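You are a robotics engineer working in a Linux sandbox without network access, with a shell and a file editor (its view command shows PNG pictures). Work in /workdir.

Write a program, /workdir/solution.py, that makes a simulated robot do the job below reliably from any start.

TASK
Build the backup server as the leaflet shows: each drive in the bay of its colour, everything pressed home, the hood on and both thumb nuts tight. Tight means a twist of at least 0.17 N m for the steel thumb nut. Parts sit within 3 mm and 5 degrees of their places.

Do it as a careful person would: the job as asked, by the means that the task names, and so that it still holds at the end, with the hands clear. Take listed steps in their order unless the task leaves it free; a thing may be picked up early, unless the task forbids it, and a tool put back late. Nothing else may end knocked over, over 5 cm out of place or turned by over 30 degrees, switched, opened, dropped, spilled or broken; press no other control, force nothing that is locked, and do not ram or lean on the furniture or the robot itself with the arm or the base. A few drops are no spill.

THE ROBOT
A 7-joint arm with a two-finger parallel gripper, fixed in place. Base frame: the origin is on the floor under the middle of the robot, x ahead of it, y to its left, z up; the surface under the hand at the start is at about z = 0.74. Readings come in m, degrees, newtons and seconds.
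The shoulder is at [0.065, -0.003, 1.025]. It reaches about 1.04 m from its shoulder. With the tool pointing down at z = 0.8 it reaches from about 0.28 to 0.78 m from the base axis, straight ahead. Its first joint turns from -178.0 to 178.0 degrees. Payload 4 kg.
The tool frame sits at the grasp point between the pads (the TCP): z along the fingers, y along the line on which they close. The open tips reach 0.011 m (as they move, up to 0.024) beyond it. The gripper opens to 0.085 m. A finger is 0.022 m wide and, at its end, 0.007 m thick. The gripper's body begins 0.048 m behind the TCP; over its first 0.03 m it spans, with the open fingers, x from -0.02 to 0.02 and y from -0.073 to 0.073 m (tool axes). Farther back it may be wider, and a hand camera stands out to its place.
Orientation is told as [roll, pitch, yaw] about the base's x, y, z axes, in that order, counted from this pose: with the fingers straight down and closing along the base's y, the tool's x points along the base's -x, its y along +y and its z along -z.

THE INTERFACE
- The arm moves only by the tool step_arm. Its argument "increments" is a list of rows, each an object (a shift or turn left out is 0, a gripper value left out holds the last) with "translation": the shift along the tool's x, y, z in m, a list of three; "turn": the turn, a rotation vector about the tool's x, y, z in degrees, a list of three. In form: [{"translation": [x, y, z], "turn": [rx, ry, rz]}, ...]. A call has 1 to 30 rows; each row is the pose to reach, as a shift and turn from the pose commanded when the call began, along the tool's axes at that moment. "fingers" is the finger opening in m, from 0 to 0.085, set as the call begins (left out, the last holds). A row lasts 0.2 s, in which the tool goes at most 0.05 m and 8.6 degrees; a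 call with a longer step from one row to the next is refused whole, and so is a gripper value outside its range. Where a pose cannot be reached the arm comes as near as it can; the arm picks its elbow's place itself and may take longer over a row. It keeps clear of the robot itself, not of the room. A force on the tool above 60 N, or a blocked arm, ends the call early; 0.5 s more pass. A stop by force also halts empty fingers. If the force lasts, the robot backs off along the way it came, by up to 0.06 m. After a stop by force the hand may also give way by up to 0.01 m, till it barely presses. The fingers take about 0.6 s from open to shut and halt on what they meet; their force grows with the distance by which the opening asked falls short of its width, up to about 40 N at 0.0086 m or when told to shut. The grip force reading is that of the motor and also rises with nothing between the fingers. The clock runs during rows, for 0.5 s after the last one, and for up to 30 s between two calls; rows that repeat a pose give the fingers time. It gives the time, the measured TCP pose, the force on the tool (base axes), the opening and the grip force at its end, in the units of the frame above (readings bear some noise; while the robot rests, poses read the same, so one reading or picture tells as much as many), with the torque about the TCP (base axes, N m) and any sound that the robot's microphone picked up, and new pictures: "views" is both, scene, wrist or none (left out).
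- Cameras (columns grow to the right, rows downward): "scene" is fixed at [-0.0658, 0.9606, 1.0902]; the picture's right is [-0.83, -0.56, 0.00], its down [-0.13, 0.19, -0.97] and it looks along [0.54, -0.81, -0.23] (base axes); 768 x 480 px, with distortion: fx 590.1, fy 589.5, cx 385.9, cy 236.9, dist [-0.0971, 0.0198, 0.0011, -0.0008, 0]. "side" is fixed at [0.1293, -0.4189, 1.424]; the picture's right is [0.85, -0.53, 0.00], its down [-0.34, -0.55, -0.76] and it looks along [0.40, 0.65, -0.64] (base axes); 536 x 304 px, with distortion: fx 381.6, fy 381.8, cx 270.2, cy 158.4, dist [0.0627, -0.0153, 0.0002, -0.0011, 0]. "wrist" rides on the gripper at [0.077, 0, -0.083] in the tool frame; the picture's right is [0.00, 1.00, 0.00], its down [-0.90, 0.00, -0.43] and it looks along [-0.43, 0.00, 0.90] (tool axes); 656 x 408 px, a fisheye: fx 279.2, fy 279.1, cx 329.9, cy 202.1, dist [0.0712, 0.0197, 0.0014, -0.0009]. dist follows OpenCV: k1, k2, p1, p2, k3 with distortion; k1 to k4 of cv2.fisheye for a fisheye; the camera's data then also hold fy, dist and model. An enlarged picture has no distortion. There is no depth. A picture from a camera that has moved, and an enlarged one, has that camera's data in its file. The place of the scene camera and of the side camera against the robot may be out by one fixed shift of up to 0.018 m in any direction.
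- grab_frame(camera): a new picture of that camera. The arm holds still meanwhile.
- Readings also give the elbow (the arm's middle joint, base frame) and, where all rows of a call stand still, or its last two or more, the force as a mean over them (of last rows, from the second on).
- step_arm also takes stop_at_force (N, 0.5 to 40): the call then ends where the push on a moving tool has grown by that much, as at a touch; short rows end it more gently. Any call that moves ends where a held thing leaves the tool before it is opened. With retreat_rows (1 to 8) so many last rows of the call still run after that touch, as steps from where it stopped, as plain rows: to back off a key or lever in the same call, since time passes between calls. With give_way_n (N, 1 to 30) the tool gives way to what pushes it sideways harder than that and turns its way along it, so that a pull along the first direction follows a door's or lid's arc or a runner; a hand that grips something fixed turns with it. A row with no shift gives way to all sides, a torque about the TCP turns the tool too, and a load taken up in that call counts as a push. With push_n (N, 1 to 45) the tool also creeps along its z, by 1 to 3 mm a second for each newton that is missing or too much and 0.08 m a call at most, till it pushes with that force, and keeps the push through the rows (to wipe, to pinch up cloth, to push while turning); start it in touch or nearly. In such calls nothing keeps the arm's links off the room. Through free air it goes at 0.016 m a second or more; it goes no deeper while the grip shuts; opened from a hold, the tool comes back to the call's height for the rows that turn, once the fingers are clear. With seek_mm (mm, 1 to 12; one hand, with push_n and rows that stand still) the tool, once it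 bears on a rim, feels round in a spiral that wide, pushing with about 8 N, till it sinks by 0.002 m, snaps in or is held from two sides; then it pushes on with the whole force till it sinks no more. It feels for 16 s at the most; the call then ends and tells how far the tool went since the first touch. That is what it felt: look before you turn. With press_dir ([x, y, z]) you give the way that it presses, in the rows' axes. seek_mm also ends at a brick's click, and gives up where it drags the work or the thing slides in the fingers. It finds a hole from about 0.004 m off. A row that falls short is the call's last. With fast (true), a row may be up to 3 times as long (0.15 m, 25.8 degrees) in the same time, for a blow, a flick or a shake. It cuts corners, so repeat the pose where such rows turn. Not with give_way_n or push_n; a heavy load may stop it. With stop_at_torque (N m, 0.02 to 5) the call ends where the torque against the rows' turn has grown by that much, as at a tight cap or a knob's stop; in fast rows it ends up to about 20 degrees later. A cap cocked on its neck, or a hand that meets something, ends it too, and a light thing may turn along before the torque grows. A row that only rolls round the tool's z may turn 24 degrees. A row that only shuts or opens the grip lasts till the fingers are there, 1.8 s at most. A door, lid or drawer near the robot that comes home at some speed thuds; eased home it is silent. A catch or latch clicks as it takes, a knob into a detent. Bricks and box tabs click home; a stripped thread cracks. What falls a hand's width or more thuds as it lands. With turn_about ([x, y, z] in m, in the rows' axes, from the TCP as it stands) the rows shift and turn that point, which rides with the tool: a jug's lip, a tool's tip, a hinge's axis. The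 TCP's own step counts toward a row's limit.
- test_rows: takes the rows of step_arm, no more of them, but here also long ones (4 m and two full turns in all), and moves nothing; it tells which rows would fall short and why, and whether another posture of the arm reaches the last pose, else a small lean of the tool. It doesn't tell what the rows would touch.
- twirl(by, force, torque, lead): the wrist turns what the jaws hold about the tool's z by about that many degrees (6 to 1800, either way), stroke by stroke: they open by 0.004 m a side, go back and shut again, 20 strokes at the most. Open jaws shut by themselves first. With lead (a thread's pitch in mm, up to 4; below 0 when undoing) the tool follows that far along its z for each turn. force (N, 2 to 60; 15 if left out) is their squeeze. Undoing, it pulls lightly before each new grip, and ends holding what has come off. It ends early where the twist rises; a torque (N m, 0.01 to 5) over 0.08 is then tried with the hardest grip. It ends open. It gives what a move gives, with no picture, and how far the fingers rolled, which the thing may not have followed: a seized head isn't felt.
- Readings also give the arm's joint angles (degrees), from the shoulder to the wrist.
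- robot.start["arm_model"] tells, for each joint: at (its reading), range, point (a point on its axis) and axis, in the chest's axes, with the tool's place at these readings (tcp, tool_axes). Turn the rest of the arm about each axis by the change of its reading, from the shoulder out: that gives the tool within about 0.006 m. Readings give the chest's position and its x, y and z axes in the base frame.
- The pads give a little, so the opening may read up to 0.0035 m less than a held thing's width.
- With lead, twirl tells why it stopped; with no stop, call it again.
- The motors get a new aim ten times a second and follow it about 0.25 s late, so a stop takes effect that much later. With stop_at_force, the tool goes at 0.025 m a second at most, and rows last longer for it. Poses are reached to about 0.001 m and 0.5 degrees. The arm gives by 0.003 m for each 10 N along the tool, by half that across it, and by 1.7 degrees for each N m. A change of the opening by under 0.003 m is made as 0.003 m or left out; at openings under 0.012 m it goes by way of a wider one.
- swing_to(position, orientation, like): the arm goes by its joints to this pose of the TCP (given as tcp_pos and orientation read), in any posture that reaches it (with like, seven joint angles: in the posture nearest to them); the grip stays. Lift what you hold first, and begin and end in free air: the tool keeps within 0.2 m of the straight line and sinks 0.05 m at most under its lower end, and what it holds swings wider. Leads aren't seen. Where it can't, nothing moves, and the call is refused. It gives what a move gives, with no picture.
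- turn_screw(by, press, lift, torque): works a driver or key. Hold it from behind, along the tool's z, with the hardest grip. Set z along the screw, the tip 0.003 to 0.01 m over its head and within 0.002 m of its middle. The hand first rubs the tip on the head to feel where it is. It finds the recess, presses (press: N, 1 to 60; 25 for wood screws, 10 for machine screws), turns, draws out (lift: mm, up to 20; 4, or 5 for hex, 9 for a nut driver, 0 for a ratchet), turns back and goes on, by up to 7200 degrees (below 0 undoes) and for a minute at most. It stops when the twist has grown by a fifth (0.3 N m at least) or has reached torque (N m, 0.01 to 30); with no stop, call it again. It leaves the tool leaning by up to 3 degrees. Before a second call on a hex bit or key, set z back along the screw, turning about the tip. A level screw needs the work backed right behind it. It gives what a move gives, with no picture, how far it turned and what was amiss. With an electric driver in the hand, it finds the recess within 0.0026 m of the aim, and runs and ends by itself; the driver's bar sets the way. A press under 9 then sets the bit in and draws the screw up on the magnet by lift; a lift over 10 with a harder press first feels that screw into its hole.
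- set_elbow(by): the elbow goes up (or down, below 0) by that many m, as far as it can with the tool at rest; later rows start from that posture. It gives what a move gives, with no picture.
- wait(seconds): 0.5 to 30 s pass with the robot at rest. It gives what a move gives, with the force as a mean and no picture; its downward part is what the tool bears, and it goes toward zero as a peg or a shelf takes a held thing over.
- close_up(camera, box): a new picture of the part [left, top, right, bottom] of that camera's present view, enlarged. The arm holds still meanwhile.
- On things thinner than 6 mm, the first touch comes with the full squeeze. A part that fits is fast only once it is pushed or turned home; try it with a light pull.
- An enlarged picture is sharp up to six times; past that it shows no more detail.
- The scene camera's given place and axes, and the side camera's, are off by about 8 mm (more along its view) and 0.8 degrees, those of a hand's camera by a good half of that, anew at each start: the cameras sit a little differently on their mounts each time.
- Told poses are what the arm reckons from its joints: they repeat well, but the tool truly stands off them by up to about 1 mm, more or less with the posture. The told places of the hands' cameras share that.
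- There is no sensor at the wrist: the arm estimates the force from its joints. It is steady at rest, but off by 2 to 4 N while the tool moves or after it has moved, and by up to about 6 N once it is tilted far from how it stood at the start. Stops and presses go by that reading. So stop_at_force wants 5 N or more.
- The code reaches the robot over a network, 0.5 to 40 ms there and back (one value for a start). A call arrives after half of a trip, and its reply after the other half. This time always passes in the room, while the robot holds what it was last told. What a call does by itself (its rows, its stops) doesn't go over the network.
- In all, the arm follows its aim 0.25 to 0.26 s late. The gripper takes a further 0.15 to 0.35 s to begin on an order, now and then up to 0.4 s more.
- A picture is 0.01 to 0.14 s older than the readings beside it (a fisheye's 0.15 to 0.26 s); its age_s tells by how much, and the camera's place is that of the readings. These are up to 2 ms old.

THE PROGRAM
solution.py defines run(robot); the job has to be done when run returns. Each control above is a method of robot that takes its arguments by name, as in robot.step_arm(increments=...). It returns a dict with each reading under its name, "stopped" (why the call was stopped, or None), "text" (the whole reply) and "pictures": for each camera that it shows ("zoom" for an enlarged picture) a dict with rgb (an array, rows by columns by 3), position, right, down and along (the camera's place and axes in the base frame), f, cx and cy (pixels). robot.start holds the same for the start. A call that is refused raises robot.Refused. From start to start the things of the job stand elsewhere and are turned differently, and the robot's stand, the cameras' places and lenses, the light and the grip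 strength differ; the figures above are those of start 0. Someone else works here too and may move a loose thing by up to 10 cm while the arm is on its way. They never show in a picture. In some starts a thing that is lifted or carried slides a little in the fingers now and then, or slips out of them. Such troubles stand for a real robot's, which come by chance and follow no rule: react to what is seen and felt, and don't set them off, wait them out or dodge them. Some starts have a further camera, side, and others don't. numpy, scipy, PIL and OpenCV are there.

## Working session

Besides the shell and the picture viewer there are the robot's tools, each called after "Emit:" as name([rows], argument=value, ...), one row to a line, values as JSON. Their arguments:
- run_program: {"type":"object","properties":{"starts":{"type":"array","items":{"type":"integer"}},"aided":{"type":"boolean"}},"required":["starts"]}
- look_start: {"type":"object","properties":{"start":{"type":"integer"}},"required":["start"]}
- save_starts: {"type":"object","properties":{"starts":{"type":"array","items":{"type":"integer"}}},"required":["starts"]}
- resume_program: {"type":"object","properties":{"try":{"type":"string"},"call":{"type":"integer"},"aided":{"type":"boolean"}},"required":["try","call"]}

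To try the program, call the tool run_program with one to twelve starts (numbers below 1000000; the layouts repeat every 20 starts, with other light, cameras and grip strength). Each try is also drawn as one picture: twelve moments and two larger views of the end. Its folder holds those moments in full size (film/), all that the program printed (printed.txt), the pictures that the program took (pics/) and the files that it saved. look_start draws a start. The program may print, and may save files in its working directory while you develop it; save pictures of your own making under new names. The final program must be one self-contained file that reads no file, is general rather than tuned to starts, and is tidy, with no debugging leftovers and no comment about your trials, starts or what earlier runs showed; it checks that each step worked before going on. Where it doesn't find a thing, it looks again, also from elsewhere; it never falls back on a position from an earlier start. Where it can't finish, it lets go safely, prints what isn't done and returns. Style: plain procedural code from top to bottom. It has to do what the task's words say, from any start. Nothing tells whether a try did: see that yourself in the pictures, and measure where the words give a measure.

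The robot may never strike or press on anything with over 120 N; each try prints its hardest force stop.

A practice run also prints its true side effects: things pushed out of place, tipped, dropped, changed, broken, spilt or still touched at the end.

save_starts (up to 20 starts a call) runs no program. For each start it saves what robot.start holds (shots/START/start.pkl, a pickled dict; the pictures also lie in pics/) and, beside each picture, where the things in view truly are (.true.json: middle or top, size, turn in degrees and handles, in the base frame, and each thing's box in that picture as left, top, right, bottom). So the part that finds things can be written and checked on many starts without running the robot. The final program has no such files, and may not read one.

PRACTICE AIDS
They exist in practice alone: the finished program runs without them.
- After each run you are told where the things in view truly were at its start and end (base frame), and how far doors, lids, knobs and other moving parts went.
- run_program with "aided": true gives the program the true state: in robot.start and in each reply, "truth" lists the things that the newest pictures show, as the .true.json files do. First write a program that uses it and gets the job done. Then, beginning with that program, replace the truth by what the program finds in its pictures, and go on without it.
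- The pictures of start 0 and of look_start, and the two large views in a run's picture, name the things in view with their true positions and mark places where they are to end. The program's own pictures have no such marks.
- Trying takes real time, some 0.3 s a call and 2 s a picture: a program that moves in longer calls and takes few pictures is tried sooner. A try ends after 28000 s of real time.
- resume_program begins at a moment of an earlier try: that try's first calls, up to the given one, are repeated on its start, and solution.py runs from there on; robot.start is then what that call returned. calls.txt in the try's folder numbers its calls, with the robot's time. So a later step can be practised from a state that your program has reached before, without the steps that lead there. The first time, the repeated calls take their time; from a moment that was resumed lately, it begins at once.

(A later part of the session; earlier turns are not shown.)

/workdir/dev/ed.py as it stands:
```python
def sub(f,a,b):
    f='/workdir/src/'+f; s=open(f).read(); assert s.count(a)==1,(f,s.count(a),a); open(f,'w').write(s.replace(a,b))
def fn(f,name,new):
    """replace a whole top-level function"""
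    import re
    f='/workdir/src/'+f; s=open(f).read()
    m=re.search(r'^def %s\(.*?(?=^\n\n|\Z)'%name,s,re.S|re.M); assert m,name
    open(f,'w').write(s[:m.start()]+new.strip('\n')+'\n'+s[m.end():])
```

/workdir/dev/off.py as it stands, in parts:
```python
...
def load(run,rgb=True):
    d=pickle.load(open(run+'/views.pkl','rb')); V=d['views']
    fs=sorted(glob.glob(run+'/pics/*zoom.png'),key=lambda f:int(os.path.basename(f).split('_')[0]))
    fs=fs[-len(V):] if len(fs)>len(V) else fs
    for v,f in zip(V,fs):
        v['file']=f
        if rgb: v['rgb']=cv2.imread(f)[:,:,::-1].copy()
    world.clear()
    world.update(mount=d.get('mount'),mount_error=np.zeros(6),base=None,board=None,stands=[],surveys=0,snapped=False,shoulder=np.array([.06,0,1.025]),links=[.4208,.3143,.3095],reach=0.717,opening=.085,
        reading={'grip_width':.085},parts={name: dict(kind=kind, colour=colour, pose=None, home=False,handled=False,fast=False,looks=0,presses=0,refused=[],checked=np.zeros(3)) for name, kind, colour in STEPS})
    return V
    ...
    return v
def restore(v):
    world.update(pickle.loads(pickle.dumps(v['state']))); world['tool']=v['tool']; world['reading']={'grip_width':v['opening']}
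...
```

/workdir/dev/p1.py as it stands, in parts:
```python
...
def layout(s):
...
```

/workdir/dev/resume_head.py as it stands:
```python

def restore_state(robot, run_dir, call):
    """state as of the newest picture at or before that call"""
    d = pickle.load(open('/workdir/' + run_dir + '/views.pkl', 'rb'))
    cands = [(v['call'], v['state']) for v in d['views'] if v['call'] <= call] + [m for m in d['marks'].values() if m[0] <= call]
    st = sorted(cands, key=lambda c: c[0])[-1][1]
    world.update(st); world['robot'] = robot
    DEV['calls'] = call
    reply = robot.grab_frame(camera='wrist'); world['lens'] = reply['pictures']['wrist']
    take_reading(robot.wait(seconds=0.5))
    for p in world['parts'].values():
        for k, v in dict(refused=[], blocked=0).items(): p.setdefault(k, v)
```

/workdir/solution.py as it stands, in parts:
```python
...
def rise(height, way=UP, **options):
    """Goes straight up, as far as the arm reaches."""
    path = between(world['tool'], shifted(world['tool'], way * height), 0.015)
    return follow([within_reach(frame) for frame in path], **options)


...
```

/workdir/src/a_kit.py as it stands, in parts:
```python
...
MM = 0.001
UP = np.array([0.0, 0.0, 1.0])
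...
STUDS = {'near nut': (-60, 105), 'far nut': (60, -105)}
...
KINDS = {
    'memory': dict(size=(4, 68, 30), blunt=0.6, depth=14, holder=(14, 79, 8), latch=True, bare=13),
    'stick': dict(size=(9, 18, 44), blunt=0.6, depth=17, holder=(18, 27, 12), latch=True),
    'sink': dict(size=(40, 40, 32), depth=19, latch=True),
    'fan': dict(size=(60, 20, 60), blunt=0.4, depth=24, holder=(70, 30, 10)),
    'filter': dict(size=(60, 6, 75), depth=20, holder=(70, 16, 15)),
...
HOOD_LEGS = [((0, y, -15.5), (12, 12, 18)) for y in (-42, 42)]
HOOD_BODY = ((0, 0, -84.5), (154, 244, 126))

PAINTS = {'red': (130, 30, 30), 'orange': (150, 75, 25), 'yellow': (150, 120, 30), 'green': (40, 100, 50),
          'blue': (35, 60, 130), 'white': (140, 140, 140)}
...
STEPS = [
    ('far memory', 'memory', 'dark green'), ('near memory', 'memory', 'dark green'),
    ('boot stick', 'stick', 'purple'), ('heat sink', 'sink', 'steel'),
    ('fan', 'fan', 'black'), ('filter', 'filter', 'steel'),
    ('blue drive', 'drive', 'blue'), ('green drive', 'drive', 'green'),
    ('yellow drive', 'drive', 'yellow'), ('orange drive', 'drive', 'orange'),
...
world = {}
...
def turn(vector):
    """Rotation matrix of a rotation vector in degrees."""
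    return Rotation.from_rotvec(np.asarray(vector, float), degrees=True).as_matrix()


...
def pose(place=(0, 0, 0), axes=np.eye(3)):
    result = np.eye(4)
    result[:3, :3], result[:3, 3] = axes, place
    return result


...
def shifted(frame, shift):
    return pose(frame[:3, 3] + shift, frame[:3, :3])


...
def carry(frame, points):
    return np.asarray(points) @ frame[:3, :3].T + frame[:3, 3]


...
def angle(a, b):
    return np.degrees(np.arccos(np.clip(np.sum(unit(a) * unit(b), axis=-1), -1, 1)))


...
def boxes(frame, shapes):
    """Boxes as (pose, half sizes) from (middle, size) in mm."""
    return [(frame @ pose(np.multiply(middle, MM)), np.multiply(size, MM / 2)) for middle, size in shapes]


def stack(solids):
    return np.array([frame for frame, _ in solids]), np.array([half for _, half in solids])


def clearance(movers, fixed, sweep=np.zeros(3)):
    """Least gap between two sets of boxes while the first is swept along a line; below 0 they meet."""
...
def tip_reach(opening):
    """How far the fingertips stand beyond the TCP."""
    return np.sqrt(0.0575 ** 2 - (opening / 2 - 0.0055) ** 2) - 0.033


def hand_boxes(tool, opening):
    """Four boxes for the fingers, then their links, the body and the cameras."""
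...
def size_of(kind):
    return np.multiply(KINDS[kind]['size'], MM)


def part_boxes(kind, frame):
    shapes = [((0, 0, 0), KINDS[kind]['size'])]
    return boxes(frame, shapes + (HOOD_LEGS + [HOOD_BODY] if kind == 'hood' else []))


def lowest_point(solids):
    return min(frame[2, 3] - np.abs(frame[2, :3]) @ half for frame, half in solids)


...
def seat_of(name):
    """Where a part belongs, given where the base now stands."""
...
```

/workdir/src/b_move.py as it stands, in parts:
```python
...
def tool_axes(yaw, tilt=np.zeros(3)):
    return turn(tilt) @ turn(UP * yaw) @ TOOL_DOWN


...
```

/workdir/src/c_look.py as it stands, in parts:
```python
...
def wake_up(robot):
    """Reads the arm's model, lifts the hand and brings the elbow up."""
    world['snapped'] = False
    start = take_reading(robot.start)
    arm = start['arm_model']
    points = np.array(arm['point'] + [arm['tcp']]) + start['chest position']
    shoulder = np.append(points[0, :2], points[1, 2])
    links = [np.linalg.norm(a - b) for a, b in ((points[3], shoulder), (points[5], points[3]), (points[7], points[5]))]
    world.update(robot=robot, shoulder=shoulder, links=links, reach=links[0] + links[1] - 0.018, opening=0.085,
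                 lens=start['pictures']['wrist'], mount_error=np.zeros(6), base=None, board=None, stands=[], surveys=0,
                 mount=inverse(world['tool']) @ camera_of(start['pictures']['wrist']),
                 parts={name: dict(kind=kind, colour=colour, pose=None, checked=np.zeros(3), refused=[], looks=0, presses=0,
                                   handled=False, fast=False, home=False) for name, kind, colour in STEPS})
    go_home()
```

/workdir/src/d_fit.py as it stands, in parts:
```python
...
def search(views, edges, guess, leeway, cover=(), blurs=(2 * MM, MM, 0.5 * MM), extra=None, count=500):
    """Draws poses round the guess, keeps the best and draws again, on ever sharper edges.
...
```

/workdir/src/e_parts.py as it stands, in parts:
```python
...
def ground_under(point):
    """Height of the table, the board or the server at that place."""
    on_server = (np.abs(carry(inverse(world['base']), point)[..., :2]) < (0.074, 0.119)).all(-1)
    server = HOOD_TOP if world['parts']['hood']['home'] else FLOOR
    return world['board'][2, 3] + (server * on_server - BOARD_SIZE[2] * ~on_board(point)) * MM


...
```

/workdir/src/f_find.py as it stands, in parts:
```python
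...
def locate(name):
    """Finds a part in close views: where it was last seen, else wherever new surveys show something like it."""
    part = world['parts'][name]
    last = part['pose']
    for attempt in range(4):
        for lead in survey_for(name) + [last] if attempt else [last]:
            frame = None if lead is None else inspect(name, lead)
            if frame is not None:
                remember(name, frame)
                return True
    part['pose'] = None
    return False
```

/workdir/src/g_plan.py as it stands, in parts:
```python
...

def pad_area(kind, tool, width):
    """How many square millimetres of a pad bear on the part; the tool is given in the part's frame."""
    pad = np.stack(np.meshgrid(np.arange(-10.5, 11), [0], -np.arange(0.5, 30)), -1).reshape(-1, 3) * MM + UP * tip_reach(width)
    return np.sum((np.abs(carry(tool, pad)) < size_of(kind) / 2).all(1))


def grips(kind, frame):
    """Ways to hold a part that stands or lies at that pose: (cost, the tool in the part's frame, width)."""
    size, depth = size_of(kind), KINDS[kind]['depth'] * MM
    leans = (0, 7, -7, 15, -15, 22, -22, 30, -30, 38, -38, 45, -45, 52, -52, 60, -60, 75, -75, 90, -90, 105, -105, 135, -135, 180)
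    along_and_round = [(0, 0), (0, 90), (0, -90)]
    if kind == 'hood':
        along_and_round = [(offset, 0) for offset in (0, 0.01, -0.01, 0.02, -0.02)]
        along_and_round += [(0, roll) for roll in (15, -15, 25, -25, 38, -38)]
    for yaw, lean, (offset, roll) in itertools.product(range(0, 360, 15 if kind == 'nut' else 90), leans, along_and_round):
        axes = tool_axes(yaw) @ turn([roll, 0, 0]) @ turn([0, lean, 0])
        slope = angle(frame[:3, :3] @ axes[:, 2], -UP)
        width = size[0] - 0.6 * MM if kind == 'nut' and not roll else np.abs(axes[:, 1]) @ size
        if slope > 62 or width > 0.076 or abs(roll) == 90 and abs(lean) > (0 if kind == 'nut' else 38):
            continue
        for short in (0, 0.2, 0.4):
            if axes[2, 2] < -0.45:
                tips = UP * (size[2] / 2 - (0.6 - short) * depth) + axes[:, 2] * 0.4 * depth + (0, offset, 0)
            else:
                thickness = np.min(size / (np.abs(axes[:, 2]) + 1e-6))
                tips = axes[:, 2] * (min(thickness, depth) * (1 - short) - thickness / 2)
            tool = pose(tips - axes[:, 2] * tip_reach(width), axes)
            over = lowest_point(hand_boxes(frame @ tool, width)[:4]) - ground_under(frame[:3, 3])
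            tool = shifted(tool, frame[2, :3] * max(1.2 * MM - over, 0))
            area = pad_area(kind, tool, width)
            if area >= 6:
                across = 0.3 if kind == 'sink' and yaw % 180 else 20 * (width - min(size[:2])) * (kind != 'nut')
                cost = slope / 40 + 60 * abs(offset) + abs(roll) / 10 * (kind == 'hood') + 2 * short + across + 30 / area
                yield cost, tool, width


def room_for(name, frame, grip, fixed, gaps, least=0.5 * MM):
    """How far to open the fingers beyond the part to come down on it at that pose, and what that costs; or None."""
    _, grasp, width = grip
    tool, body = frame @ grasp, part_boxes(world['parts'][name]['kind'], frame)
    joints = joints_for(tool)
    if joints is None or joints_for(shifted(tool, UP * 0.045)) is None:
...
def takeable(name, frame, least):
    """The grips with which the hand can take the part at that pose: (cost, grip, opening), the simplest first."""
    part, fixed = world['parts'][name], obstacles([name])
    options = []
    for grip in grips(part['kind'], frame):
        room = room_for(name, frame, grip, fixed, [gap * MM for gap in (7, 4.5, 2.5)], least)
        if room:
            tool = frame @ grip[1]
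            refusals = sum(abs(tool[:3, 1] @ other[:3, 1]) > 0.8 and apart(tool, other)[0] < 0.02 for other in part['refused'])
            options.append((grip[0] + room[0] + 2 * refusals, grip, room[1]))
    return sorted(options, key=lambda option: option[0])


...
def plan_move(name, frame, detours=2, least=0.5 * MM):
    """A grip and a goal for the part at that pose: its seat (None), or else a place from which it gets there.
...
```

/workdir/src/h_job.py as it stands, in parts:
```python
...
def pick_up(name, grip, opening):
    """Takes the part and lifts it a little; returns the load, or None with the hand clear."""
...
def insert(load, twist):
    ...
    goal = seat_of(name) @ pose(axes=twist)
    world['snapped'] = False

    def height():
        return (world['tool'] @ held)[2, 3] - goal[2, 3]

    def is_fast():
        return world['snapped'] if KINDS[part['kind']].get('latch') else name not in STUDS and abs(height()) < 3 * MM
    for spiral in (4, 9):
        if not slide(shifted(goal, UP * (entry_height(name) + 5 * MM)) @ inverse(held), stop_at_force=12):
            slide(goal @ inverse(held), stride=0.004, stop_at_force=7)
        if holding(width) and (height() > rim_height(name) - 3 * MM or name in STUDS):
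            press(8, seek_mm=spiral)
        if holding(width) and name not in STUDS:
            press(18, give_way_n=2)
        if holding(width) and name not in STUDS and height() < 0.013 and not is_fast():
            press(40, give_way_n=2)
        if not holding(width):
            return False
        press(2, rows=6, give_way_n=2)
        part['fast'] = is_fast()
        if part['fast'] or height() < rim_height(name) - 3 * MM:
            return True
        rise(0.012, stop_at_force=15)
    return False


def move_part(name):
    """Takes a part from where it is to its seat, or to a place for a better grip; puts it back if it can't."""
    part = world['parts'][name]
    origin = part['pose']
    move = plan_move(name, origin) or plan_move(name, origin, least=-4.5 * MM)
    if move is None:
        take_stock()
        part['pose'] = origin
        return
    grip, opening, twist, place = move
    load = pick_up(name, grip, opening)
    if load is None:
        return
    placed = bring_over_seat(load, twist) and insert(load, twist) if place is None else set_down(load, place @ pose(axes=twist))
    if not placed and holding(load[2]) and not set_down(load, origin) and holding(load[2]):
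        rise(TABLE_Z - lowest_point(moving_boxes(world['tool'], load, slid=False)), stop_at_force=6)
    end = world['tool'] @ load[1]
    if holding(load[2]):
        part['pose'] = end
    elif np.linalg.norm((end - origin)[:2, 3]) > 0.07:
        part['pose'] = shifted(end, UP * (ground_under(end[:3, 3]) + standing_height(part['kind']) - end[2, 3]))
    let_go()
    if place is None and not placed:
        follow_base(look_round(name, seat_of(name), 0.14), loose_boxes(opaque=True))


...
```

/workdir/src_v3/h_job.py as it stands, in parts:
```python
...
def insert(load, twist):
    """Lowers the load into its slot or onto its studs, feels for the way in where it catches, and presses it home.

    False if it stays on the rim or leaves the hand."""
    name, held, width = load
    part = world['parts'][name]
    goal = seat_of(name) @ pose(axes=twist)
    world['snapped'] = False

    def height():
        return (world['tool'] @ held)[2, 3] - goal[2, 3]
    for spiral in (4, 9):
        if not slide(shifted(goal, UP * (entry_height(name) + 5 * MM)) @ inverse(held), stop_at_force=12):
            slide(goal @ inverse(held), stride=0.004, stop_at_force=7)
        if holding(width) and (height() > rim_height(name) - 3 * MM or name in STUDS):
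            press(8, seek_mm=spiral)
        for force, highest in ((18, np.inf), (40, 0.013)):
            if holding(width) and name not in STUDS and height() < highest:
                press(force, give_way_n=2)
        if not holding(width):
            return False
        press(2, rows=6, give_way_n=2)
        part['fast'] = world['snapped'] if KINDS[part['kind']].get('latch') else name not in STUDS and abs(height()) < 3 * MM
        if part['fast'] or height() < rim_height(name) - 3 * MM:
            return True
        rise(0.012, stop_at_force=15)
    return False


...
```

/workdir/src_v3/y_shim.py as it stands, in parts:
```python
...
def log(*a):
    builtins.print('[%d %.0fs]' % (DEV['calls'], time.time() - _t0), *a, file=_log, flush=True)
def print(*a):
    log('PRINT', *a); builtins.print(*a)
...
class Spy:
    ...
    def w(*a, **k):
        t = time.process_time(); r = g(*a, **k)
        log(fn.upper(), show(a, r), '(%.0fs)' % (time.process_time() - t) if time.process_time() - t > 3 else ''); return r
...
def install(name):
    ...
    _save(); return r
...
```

```bash
cd /workdir && for r in runs/02[0-8]*/; do [ -f $r/log.txt ] && grep "RECOGNISE .* nut" $r/log.txt | awk -v r=${r:5:12} '{print r, $0}' | grep -v "tilt 0/0" | head -2 | cut -c1-150; done; python - <<'E'
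import json,glob
for s in range(20):
    seen={}
    for f in sorted(glob.glob(f'/workdir/shots/{s}/pics/*.true.json')):
        for t in json.load(open(f))['things']: seen[(t['name'],tuple(t.get('centre',[0])))]=t
    b=[t for t in seen.values() if t['name']=='red disk drive']
    if not b: continue
    b=b[0]; bx,by=b['centre'][0]-.035,b['centre'][1]+.227
    print(s,'base %.3f %.3f'%(bx,by),[( round((t['centre'][0]-bx+.05)*1000), round((t['centre'][1]-by)*1000),t['tilt']) for t in seen.values() if 'nut' in t['name']])
E
```

```text
020_start6/ [430 1549s] RECOGNISE far nut 0.67 [494.7  48.1 766.6] y80.0 t[-88.4  -0.6] ERR [ 110.7 -138.9   17.6] dyaw 15.0 tilt 88/14 (4s)
020_start6/ [434 1565s] RECOGNISE far nut 0.66 [481.2  10.8 750.5] y-10.1 t[88.5 -1.1] ERR [  97.2 -176.2    1.5] dyaw -75.1 tilt 89/14 (4s)
022_start52/ [890 2799s] RECOGNISE far nut 0.80 [335.4 290.3 748.3] y-85.7 t[ -5.2 -15.8] ERR [ 0.4 -0.7 -0.7] dyaw 2.3 tilt 17/14 
022_start52/ [911 2843s] RECOGNISE far nut 0.67 [610.2  71.1 904.7] y144.2 t[97.7 -3.1] ERR [-69.8 -73.9 151.7] dyaw 1.2 tilt 98/141 (3s)
022_start53/ [1448 5067s] RECOGNISE far nut 0.95 [334.2 218.9 748.8] y-137.3 t[  0.  -13.3] ERR [-0.8 -0.1 -0.2] dyaw -2.3 tilt 13/13 
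022_start53/ [1469 5105s] RECOGNISE far nut 0.67 [589.9 119.3 790.9] y17.3 t[-49.5  -6.9] ERR [ -27.1   -2.7 -121.1] dyaw 1.3 tilt 50/1 (3s)
023_start70/ [388 2153s] RECOGNISE far nut 0.91 [433.6  13.4 748.6] y-4.4 t[  0.8 -14.5] ERR [-1.4  0.4 -0.4] dyaw 25.6 tilt 14/15 
024_start71/ [405 1598s] RECOGNISE far nut 0.83 [430.6 207.7 751.4] y-7.5 t[ 15.6 -88.7] ERR [ 0.6 -0.3  0.4] dyaw -17.5 tilt 90/90 
024_start72/ [391 1673s] RECOGNISE far nut 0.89 [334.8 291.1 748.3] y3.6 t[ -1.4 -13.8] ERR [-0.2  0.1 -0.7] dyaw -88.4 tilt 14/14 
024_start73/ [394 1640s] RECOGNISE far nut 0.95 [334.7 219.2 748.8] y15.8 t[ -0.3 -13.7] ERR [ 0.7  0.2 -0.2] dyaw -29.2 tilt 14/14 
024_start76/ [437 1708s] RECOGNISE far nut 0.91 [286.3 375.1 751.1] y-1.3 t[  8.  -48.3] ERR [-0.7  0.1  0.1] dyaw -25.3 tilt 49/49 
025_start81/ [433 1782s] RECOGNISE far nut 0.93 [384.5 109.2 749.1] y-8.7 t[ -0.5 -13.5] ERR [0.5 0.2 0.1] dyaw -58.7 tilt 13/13 
025_start86/ [366 1332s] RECOGNISE near nut 0.37 [400.5 228.9 760.1] y7.2 t[-6.3 87.9] ERR [16.5 41.9 11.1] dyaw -57.8 tilt 88/14 (4s)
025_start86/ [424 1780s] RECOGNISE far nut 0.93 [384.5 186.3 748.9] y1.6 t[ -0.9 -13.7] ERR [ 0.5 -0.7 -0.1] dyaw -63.4 tilt 14/14 
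025_start89/ [425 1789s] RECOGNISE far nut 0.97 [780.2 174.  899.9] y-16.3 t[0.2 0.8] ERR [0.2 0.  0.9] dyaw 26.7 tilt 1/0 
025_start97/ [384 1621s] RECOGNISE far nut 0.95 [334.9 273.4 749.1] y13.9 t[  0.2 -13.7] ERR [ 0.9 -0.6  0.1] dyaw -26.1 tilt 14/14 
025_start97/ [402 1661s] RECOGNISE far nut 0.39 [341.8 292.7 749. ] y27.1 t[   0.5 -106.4] ERR [-157.2  -93.3 -147. ] dyaw -89.9 tilt 106/0 (4s)
028_start105 [406 1484s] RECOGNISE far nut 0.90 [335.3 277.3 749.3] y4.1 t[ -0.3 -14.7] ERR [0.3 0.3 0.3] dyaw -55.9 tilt 15/15 
028_start105 [424 1526s] RECOGNISE far nut 0.36 [341.4 293.2 748.7] y-1.0 t[  -2.  -104.6] ERR [-157.6 -142.8 -147.3] dyaw 81.0 tilt 105/0 (4s)
028_start111 [402 1370s] RECOGNISE far nut 0.78 [430.7 208.2 751.4] y-13.1 t[ 14.6 -89. ] ERR [0.7 0.2 0.4] dyaw -23.1 tilt 90/90 
028_start111 [416 1407s] RECOGNISE far nut 0.46 [439.  206.  757.4] y24.6 t[ 0.7 67.7] ERR [ 3.  -1.   6.4] dyaw -59.7 tilt 112/91 (4s)
0 base 0.510 0.230 [(-66, 46, 0), (2, -263, 0)]
1 base 0.610 0.130 [(-176, -20, 15), (-118, -95, 0)]
2 base 0.560 0.280 [(-163, 88, 0), (5, -228, 0)]
3 base 0.560 0.230 [(-180, 135, 0), (-64, -29, 0)]
4 base 0.560 0.280 [(-178, 254, 0), (-3, -219, 0)]
5 base 0.560 0.330 [(-175, -53, 15), (-99, -82, 0)]
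6 base 0.610 0.230 [(-176, -43, 15), (-118, -1, 0)]
7 base 0.510 0.280 [(-148, -5, 0), (-127, -112, 0)]
8 base 0.560 0.230 [(-152, 302, 0), (-4, -159, 0)]
9 base 0.710 0.280 [(-140, 12, 0), (-10, -229, 0)]
10 base 0.660 0.130 [(-175, -117, 15), (-103, -14, 0)]
11 base 0.660 0.130 [(-180, 78, 90), (-88, -69, 0)]
12 base 0.560 0.180 [(-175, 111, 14), (-68, -79, 0)]
13 base 0.560 0.230 [(-175, -11, 14), (-116, -149, 0)]
14 base 0.660 0.230 [(-145, 111, 0), (-119, -92, 0)]
15 base 0.610 0.130 [(-158, 97, 0), (-85, -123, 0)]
16 base 0.510 0.330 [(-173, 45, 55), (-129, -195, 0)]
17 base 0.560 0.280 [(-175, -6, 14), (-122, -119, 0)]
18 base 0.660 0.230 [(-135, -1, 0), (-75, 7, 0)]
19 base 0.610 0.330 [(-65, 55, 0), (-25, -171, 0)]
```

```bash
cd /workdir && cat > /tmp/b.py <<'E'
import re,glob
for f in sorted(glob.glob('/workdir/runs/02[2-8]*/log.txt')):
    L=open(f).read().split('\n')
    for i,l in enumerate(L):
        if 'PICK_UP' in l and 'nut' in l:
            rec=[x for x in L[max(0,i-25):i] if 'RECOGNISE' in x]
            cl=[x for x in L[i-4:i] if 'fingers=0.0 ' in x]
            if not cl or not rec: continue
            g=lambda x:re.search(r't\d+ (\[.*?\]) (\[.*?\]).* w(\S+)',x).groups()
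            nxt=[x for x in L[i+1:i+4] if 'step' in x][0]
            r=rec[-1]
            print(f[14:26],re.search(r'nut \S+ (\[.*?\])',r).group(1),re.search(r'ERR (\[.*?\])',r).group(1) if 'ERR' in r else '',r.split('tilt')[-1][:7],g(cl[0]),g(L[i-1])[2],g(nxt)[2],'FAIL' if 'FAILED' in l else '', 'SLIP' if 'left the' in nxt else '')
E
python /tmp/b.py | grep -v " 0/0 " | cut -c1-200; python /tmp/b.py | grep -c " 0/0 ";  python /tmp/b.py | grep " 0/0 " | grep "SLIP\|FAIL" | cut -c1-200 | head; for r in runs/02[2-8]*/; do [ -f $r/log.txt ] && echo ${r:5:12} $(grep -c "PICK_UP.*ok" $r/log.txt) $(grep  "left the tool" $r/log.txt | sed 's/.*increme=\([0-9]*\).*\] \[.*in row \([0-9]*\).*/\2of\1/' ); done | tr '\n' ';'
```

```text
022_start52/ [335.4 290.3 748.3] [ 0.4 -0.7 -0.7]  17/14  ('[331.8 293.2 771.6]', '[10.1, 6.2, -161.0]', '22.4') 22.4 21.9  
022_start53/ [334.2 218.9 748.8] [-0.8 -0.1 -0.2]  13/13  ('[330.5 220.6 772.6]', '[11.1, 0.1, -123.1]', '23.1') 23.1 23.1  
023_start70/ [433.6  13.4 748.6] [-1.4  0.4 -0.4]  14/15  ('[432.4   9.8 771.5]', '[-8.5, -3.3, 146.9]', '23.9') 23.9 23.9  
024_start71/ [430.6 207.7 751.4] [ 0.6 -0.3  0.4]  90/90  ('[415.3 208.7 772.7]', '[-14.4, -29.3, 17.1]', '22.8') 22.8 22.8  
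024_start72/ [334.8 291.1 748.3] [-0.2  0.1 -0.7]  14/14  ('[331.4 292.9 772.7]', '[8.7, 3.7, -146.7]', '23.1') 23.1 23.1  
024_start73/ [334.7 219.2 748.8] [ 0.7  0.2 -0.2]  14/14  ('[330.3 220.8 772. ]', '[9.8, 2.6, -134.9]', '24.1') 24.1 24.1  
024_start76/ [286.3 375.1 751.1] [-0.7  0.1  0.1]  49/49  ('[272.6 373.8 770.2]', '[-4.1, -33.7, 14.6]', '22.5') 22.5 22.5  
025_start81/ [384.5 109.2 749.1] [0.5 0.2 0.1]  13/13  ('[383.5 108.  775.1]', '[-4.9, -2.8, 157.0]', '22.4') 22.4 22.4  
025_start86/ [384.5 186.3 748.9] [ 0.5 -0.7 -0.1]  14/14  ('[380.8 188.6 772.6]', '[10.6, 1.9, -134.1]', '22.4') 22.4 22.4  
025_start97/ [334.9 273.4 749.1] [ 0.9 -0.6  0.1]  14/14  ('[330.6 275.4 772.7]', '[11.5, 0.7, -121.6]', '22.5') 22.5 0.0  SLIP
028_start105 [335.3 277.3 749.3] [0.3 0.3 0.3]  15/15  ('[329.9 279.6 771.6]', '[13.5, -0.7, -117.2]', '24.0') 24.0 0.0  SLIP
028_start105 [441.9  65.6 755.8] [ -57.1 -370.4 -140.2]  91/0 ( ('[445.1  65.1 781.7]', '[-0.7, -6.7, 178.1]', '16.8') 21.6 21.6 FAIL 
028_start105 [464.4  67.2 752.1] [ -33.6 -369.8 -143.9]  73/0  ('[476.8  72.8 780.2]', '[-18.9, 26.5, -9.6]', '17.6') 6.0 6.0 FAIL 
028_start105 [451.2  67.2 752.3] [ -46.8 -369.8 -143.7]  82/0  ('[451.7  68.8 779. ]', '[-7.7, 0.8, -0.8]', '16.8') 6.0 6.0 FAIL 
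028_start111 [430.7 208.2 751.4] [0.7 0.2 0.4]  90/90  ('[409.4 212.7 777. ]', '[-27.9, -35.1, 26.2]', '0.0') 5.9 5.9 FAIL 
028_start111 [436.6 207.6 752.3] [0.6 0.6 1.3]  91/91  ('[438. 205. 783.]', '[-1.2, -4.9, 126.3]', '11.7') 11.7 11.7  
028_start111 [522.7 172.9 760.2] [0.7 0.9 1.2]  90/90  ('[512.5 161.2 779.4]', '[-14.8, 29.9, -151.3]', '23.0') 22.6 22.6  
44
024_start74/ [490.9 138.9 755.9] [-0.1  0.9  0.9]  0/0  ('[491.3 138.8 778.2]', '[0.0, 0.0, -126.5]', '22.3') 22.3 0.0  SLIP
022_start47/ 27;022_start48/ 23 3of4 4of4;022_start52/ 22;022_start53/ 33;023_start70/ 14;024_start67/ 15 7of17;024_start68/ 15;024_start69/ 23;024_start71/ 14;024_start72/ 14;024_start73/ 15 5of11;024_start74/ 16 3of4 3of4 9of11;024_start76/ 15 4of4 21of22;025_start81/ 15 4of12 4of4;025_start83/ 14;025_start86/ 15;025_start87/ 15 4of11;025_start89/ 14;025_start97/ 14 4of15;025_start98/ 15;025_start99/ 14;026_start89/ 0;028_start100 15;028_start105 14 4of4 4of14 2of4;028_start109 14;028_start111 15;
```

```bash
cd /workdir && rm -rf src_v4 && cp -r src src_v4 && python dev/p1.py 0 2 5 9 11 16 > /tmp/before.txt; cat > /tmp/e.py <<'E'
exec(open('/workdir/dev/ed.py').read())
sub('h_job.py','''
    def is_fast():
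        return world['snapped'] if KINDS[part['kind']].get('latch') else name not in STUDS and abs(height()) < 3 * MM
    for spiral''','''    for spiral''')
sub('h_job.py',"height() < 0.013 and not is_fast():","height() < 0.013 and not world['snapped']:")
sub('h_job.py',"part['fast'] = is_fast()","part['fast'] = world['snapped'] if KINDS[part['kind']].get('latch') else name not in STUDS and abs(height()) < 3 * MM")
sub('h_job.py','''    load = pick_up(name, grip, opening)
    if load is None:
''','''    load = pick_up(name, grip, opening)
    part['misses'] = part['misses'] + 1 if load is None else 0
    if load is None:
''')
sub('c_look.py','''looks=0, presses=0,
                                   handled''','''looks=0, presses=0,
                                   misses=0, handled''')
sub('f_find.py','''"""Finds a part in close views: where it was last seen, else wherever new surveys show something like it."""''',
 '''"""Finds a part in close views: where it was last seen, else wherever new surveys show something like it.

    If the hand has missed it more than once, the survey comes first."""''')
sub('f_find.py',"for attempt in range(4):\n        for lead","for attempt in range(1 if part['misses'] > 1 else 0, 4):\n        for lead")
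fn('g_plan.py','pad_area','''
def pad_area(kind, tool, width):
    """How many square millimetres of a pad bear on the part, or on a nut's flat; the tool is given in the part's frame."""
    pad = np.stack(np.meshgrid(np.arange(-10.5, 11), [0], -np.arange(0.5, 30)), -1).reshape(-1, 3) * MM + UP * tip_reach(width)
    face = boxes(np.eye(4), [NUT_FLAT]) if kind == 'nut' and abs(tool[2, 1]) < 0.5 else part_boxes(kind, np.eye(4))
    return np.sum((np.abs(carry(tool, pad) - face[0][0][:3, 3]) < face[0][1]).all(1))
''')
sub('a_kit.py',"HOOD_BODY = ((0, 0, -84.5), (154, 244, 126))\n","HOOD_BODY = ((0, 0, -84.5), (154, 244, 126))\nNUT_FLAT = ((0, 0, 2), (7, 7, 11))\n")
fn('g_plan.py','grips','''
def grips(kind, frame):
    """Ways to hold a part that stands or lies at that pose: (cost, the tool in the part's frame, width).

    A thin part may also be held by its edges, with the pads set off so that they miss whatever it stands against."""
    size, depth = size_of(kind), KINDS[kind]['depth'] * MM
    leans = (0, 7, -7, 15, -15, 22, -22, 30, -30, 38, -38, 45, -45, 52, -52, 60, -60, 75, -75, 90, -90, 105, -105, 135, -135, 180)
    aside_and_round = [(0, 0), (0, 90), (0, -90)]
    aside_and_round += [(side * (0.0125 - min(size[:2]) / 2), 0) for side in (-1, 1) if 'holder' in KINDS[kind]]
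    if kind == 'hood':
        aside_and_round = [(offset, 0) for offset in (0, 0.01, -0.01, 0.02, -0.02)]
        aside_and_round += [(0, roll) for roll in (15, -15, 25, -25, 38, -38)]
    for yaw, lean, (offset, roll) in itertools.product(range(0, 360, 15 if kind == 'nut' else 90), leans, aside_and_round):
        axes = tool_axes(yaw) @ turn([roll, 0, 0]) @ turn([0, lean, 0])
        slope = angle(frame[:3, :3] @ axes[:, 2], -UP)
        width = size[0] - 0.6 * MM if kind == 'nut' and not roll else np.abs(axes[:, 1]) @ size
        if slope > 62 or width > 0.076 or abs(roll) == 90 and abs(lean) > (0 if kind == 'nut' else 38):
            continue
        if offset and kind != 'hood' and (abs(lean) > 15 or width < min(size[:2]) + MM):
            continue
        for short in (0, 0.2, 0.4):
            if axes[2, 2] < -0.45:
                tips = UP * (size[2] / 2 - (0.6 - short) * depth) + axes[:, 2] * 0.4 * depth + tool_axes(yaw)[:, 0] * offset
            else:
                thickness = np.min(size / (np.abs(axes[:, 2]) + 1e-6))
                tips = axes[:, 2] * (min(thickness, max(depth, 0.017)) * (1 - short) - thickness / 2)
            tool = pose(tips - axes[:, 2] * tip_reach(width), axes)
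            over = lowest_point(hand_boxes(frame @ tool, width)[:4]) - ground_under(frame[:3, 3])
            tool = shifted(tool, frame[2, :3] * max(1.2 * MM - over, 0))
            area = pad_area(kind, tool, width)
            if area >= (20 if kind == 'nut' else 6):
                across = 0.3 if kind == 'sink' and yaw % 180 else 20 * (width - min(size[:2])) * (kind != 'nut')
                cost = slope / 40 + 60 * abs(offset) + abs(roll) / 10 * (kind == 'hood') + 2 * short + across + 30 / area
                yield cost, tool, width
''')
sub('g_plan.py','''            options.append((grip[0] + room[0] + 2 * refusals, grip, room[1]))''',
'''            jaws = boxes(tool, [((0, 0, tip_reach(grip[2]) / MM - 19), (22, room[1] / MM, 38))])
            options.append((grip[0] + room[0] + 2 * refusals + 4 * (clearance(jaws, fixed) < 0), grip, room[1]))''')
E
python /tmp/e.py && sed -i "s/looks=0,presses=0,/looks=0,presses=0,misses=0,/" dev/off.py && sed -i "s/dict(refused=\[\], blocked=0)/dict(refused=[], misses=0)/" dev/resume_head.py && sed -i "s/^def restore(v):/def restore(v):\n    for p in v['state']['parts'].values(): p.setdefault('misses',0)/" dev/off.py && python dev/p1.py 0 2 5 9 11 16 > /tmp/after.txt; cat /tmp/before.txt; echo; cat /tmp/after.txt
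```

```text
0 11 far me l0/0 w4+9 | heat s l22/22 w40+14 VIA [-135.  115.   16.] yaw 0.0 tilt [0. 0.] | hood l7/7 w16+14 | near n l15/15 w23+14
2 9 far me l0/0 w4+9 | heat s l7/7 w40+14 | hood l22/22 w16+14
5 9 far me l0/0 w4+9 | hood l30/30 w16+14 | near n l10/7 w23+14
9 10 far me l7/7 w4+14 | heat s l30/30 w40+14 | fan l7/7 w20+14 | blue d l7/7 w15+14 | green  l15/15 w15+14 | yellow l15/15 w15+14 | orange l15/15 w15+14 | red dr l22/22 w15+14 | hood l60/60 w16+14 | near n l7/7 w23+14 | far nu l15/15 w23+14
11 9 far me l0/0 w4+9 | heat s l7/7 w40+14 | hood l30/30 w16+14 | near n l44/52 w23+5
16 13 heat s l7/7 w40+14 | hood l44/44 w20+9 VIA [ 15.  265.  147.5] yaw 180.0 tilt [0. 0.] | hood l22/22 w16+14 | near n l41/15 w23+14 | far nu l7/7 w23+14

0 14 far me l0/0 w4+9 | heat s l22/22 w40+14 VIA [-135.  115.   16.] yaw 0.0 tilt [0. 0.] | hood l7/7 w16+14 | near n l15/15 w23+14
2 11 far me l0/0 w4+9 | heat s l7/7 w40+14 | hood l22/22 w16+14
5 11 far me l0/0 w4+9 | hood l30/30 w16+14 | near n l11/7 w23+14
9 12 far me l7/7 w4+14 | heat s l30/30 w40+14 | fan l7/7 w20+14 | blue d l7/7 w15+14 | green  l15/15 w15+14 | yellow l15/15 w15+14 | orange l15/15 w15+14 | red dr l22/22 w15+14 | hood l60/60 w16+14 | near n l7/7 w23+14 | far nu l15/15 w23+14
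11 15 far me l0/0 w4+9 | heat s l7/7 w40+14 | hood l30/30 w16+14 | near n l37/60 w23+5 VIA [-135.    40.     7.5] yaw 90.0 tilt [0. 0.] | near n l7/7 w23+14
16 14 heat s l7/7 w40+14 | hood l44/44 w20+9 VIA [ 15.  265.  147.5] yaw 180.0 tilt [0. 0.] | hood l22/22 w16+14 | near n l41/15 w23+14 | far nu l7/7 w23+14
```

```bash
cd /workdir && cat > /tmp/a.py <<'E'
exec(open('/workdir/dev/p1.py').read().split("if __name__")[0])
for s in (5,9):
  layout(s)
  for n,k,c in STEPS[:8]:
    world['parts'][n].update(home=True,pose=seat_of(n))
  for side in (-1,1):
    for gap in (0.0152,0.018,0.0205):
      red=world['parts']['red drive']['pose']
      p=world['parts']['yellow drive']; p['handled']=True
      fr=shifted(red,np.array([0.002,side*gap,0.018 if gap<.02 else 0])); p['pose']=fr
      t=time.time(); m=plan_move('yellow drive',fr); fb=m is None
      m=m or plan_move('yellow drive',fr,least=-.0045)
      print(s,side,gap,fb,m and ('cost %.1f w %.0f'%(m[0][0],m[0][2]*1e3),np.round(m[0][1][:3,3]*1000,1),'lean %.0f'%angle(m[0][1][:3,2],-UP),m[3] is not None),'%.0fs'%(time.time()-t))
E
python /tmp/a.py; grep -n "INSTALL" runs/028_start111/log.txt | tail -2; cat dev/t_drop.py; ls dev
```

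```text
5 -1 0.0152 False ('cost 0.9 w 15', array([ 0. ,  0. , 59.5]), 'lean 0', False) 1s
5 -1 0.018 False ('cost 1.5 w 70', array([-0. , -5. , 41.4]), 'lean 0', False) 1s
5 -1 0.0205 False ('cost 1.5 w 70', array([-0. , -5. , 41.4]), 'lean 0', False) 1s
5 1 0.0152 False ('cost 0.9 w 15', array([ 0. ,  0. , 59.5]), 'lean 0', False) 1s
5 1 0.018 False ('cost 1.5 w 70', array([ 0. ,  5. , 41.4]), 'lean 0', False) 1s
5 1 0.0205 False ('cost 1.5 w 70', array([ 0. ,  5. , 41.4]), 'lean 0', False) 1s
9 -1 0.0152 False ('cost 1.1 w 15', array([-1.8,  0. , 59.4]), 'lean 7', True) 5s
9 -1 0.018 False ('cost 1.5 w 70', array([-0. , -5. , 41.4]), 'lean 0', True) 4s
9 -1 0.0205 False ('cost 1.5 w 70', array([-0. , -5. , 41.4]), 'lean 0', True) 1s
9 1 0.0152 False ('cost 3.0 w 70', array([-0. , -3.9, 50. ]), 'lean 38', False) 0s
9 1 0.018 False ('cost 2.8 w 70', array([-0. , -3.2, 50.5]), 'lean 30', False) 0s
9 1 0.0205 False ('cost 1.5 w 70', array([ 0. ,  5. , 41.4]), 'lean 0', True) 1s
516:[341 955s] === INSTALL near nut
574:[380 1327s] === INSTALL far nut

# ---- drop test: each part is let fall once, somewhere low on its way
_bring = bring_over_seat
DEV['dropped'] = set()
DROP = set(DROP_KINDS)
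def bring_over_seat(load, twist):
    name, held, width = load
    if name in DEV['dropped'] or world['parts'][name]['kind'] not in DROP:
        return _bring(load, twist)
    DEV['dropped'].add(name)
    chance = np.random.default_rng(int(world['tool'][0, 3] * 1e6) % 100000)
    if chance.random() < 0.3:
        rise(chance.uniform(0.01, 0.06)); where = 'source'
    else:
        hover = hover_over(name, seat_of(name) @ pose(axes=twist), held, True)
        travel(within_reach(shifted(hover, UP * chance.uniform(0.0, 0.03 if name == 'hood' else 0.07) + np.append(chance.normal(size=2) * 0.002, 0))), load); where = 'seat'
    set_fingers(width + 0.012); set_fingers(0)
    log('=== DROPPED', name, where, _f(world['tool'] @ held))
    return False
_install2 = install
def install(name):
    start = DEV['calls']
    class Enough(Exception): pass
    global locate
    keep = locate
    def limited(n):
        if DEV['calls'] - start > 170: raise Enough()
        return keep(n)
    locate = limited
    try:
        _install2(name)
    except Enough:
        log('=== FAILED (gave up)', name); _save()
    locate = keep
    return True
L.sh
e1.py
ed.py
lib.py
m1.py
m2.py
m3.py
m4.py
m5.py
mont.py
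mounts.pkl
n1.py
off.py
p1.py
p2.py
p3.py
post.py
r1.py
raw.py
resume_head.py
s1.py
sum.py
t1.py
t10.py
t11.py
t12.py
t13.py
t14.py
t15.py
t16.py
t17.py
t18.py
t19.py
t2.py
t20.py
t21.py
t22.py
t3.py
t4.py
t5.py
t6.py
t7.py
t8.py
t9.py
t_block.py
t_drop.py
v1.py
v2.py
v3.py
v4.py
v5.py
v6.py
vis.py
```

```bash
cd /workdir && cat > dev/t21.py <<'E'

def _run(robot):
    restore_state(robot, 'runs/028_start111', 380)
    install('far nut')
    rise(0.05)
E
cat src/[a-m]_*.py src/y_shim.py dev/resume_head.py dev/t21.py > solution.py && python -m py_compile solution.py && sed -n 378,382p runs/028_start111/calls.txt
```

```text
378 1028.5 s close_up
379 1033.6 s step_arm
380 1033.6 s close_up
381 1037.6 s step_arm
382 1037.6 s close_up
```

Emit:
resume_program(try="028_start111", call=380, aided=true)

```text
start 111: the program ran to its end; ended at 1503 s after 117 calls; force stops 0; side effects: none; picture: runs/029_start111/film.png
truly, at the start (base frame, m): cooling fan middle [0.55, -0.07, 0.778], turned -90.0 degrees; dust filter middle [0.55, -0.135, 0.785], turned -90.0 degrees; clear server hood middle [0.68, 0.413, 0.825], turned -90.0 degrees; memory module middle [0.535, 0.35, 0.763], turned -90.0 degrees; memory module middle [0.485, 0.35, 0.763], turned -90.0 degrees; heat sink middle [0.519, 0.427, 0.764], turned 113.0 degrees; boot stick middle [0.55, -0.205, 0.77], turned -90.0 degrees; red disk drive middle [0.695, -0.097, 0.798], turned -90.0 degrees; orange disk drive middle [0.695, -0.238, 0.798], turned -90.0 degrees; yellow disk drive middle [0.695, -0.191, 0.798], turned -90.0 degrees; green disk drive middle [0.695, -0.05, 0.798], turned -90.0 degrees; blue disk drive middle [0.695, -0.144, 0.798], turned -90.0 degrees; steel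 thumb nut middle [0.43, 0.208, 0.751], turned 100.0 degrees; steel thumb nut middle [0.522, 0.061, 0.755], turned 89.0 degrees; blue work board middle [0.61, 0.13, 0.753], turned -90.0 degrees; server base middle [0.66, 0.13, 0.823], turned -90.0 degrees
truly, at the end (base frame, m): cooling fan middle [0.678, 0.06, 0.808], turned -90.0 degrees; dust filter middle [0.677, 0.029, 0.816], turned -90.0 degrees; clear server hood middle [0.66, 0.13, 0.839], turned -90.0 degrees; memory module middle [0.602, 0.182, 0.793], turned -90.0 degrees; memory module middle [0.629, 0.182, 0.793], turned -90.0 degrees; heat sink middle [0.615, 0.1, 0.794], turned 90.0 degrees; boot stick middle [0.61, 0.04, 0.8], turned -90.0 degrees; red disk drive middle [0.688, 0.228, 0.828], turned -90.0 degrees; orange disk drive middle [0.688, 0.195, 0.828], turned -90.0 degrees; yellow disk drive middle [0.688, 0.162, 0.828], turned -91.0 degrees; green disk drive middle [0.688, 0.129, 0.828], turned -90.0 degrees; blue disk drive middle [0.688, 0.096, 0.828], turned -90.0 degrees; steel thumb nut middle [0.721, 0.024, 0.896], turned 43.0 degrees; steel thumb nut middle [0.599, 0.236, 0.896], turned 46.0 degrees; server base middle [0.66, 0.13, 0.823], turned -90.0 degrees; blue work board middle [0.61, 0.13, 0.753], turned -90.0 degrees
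```

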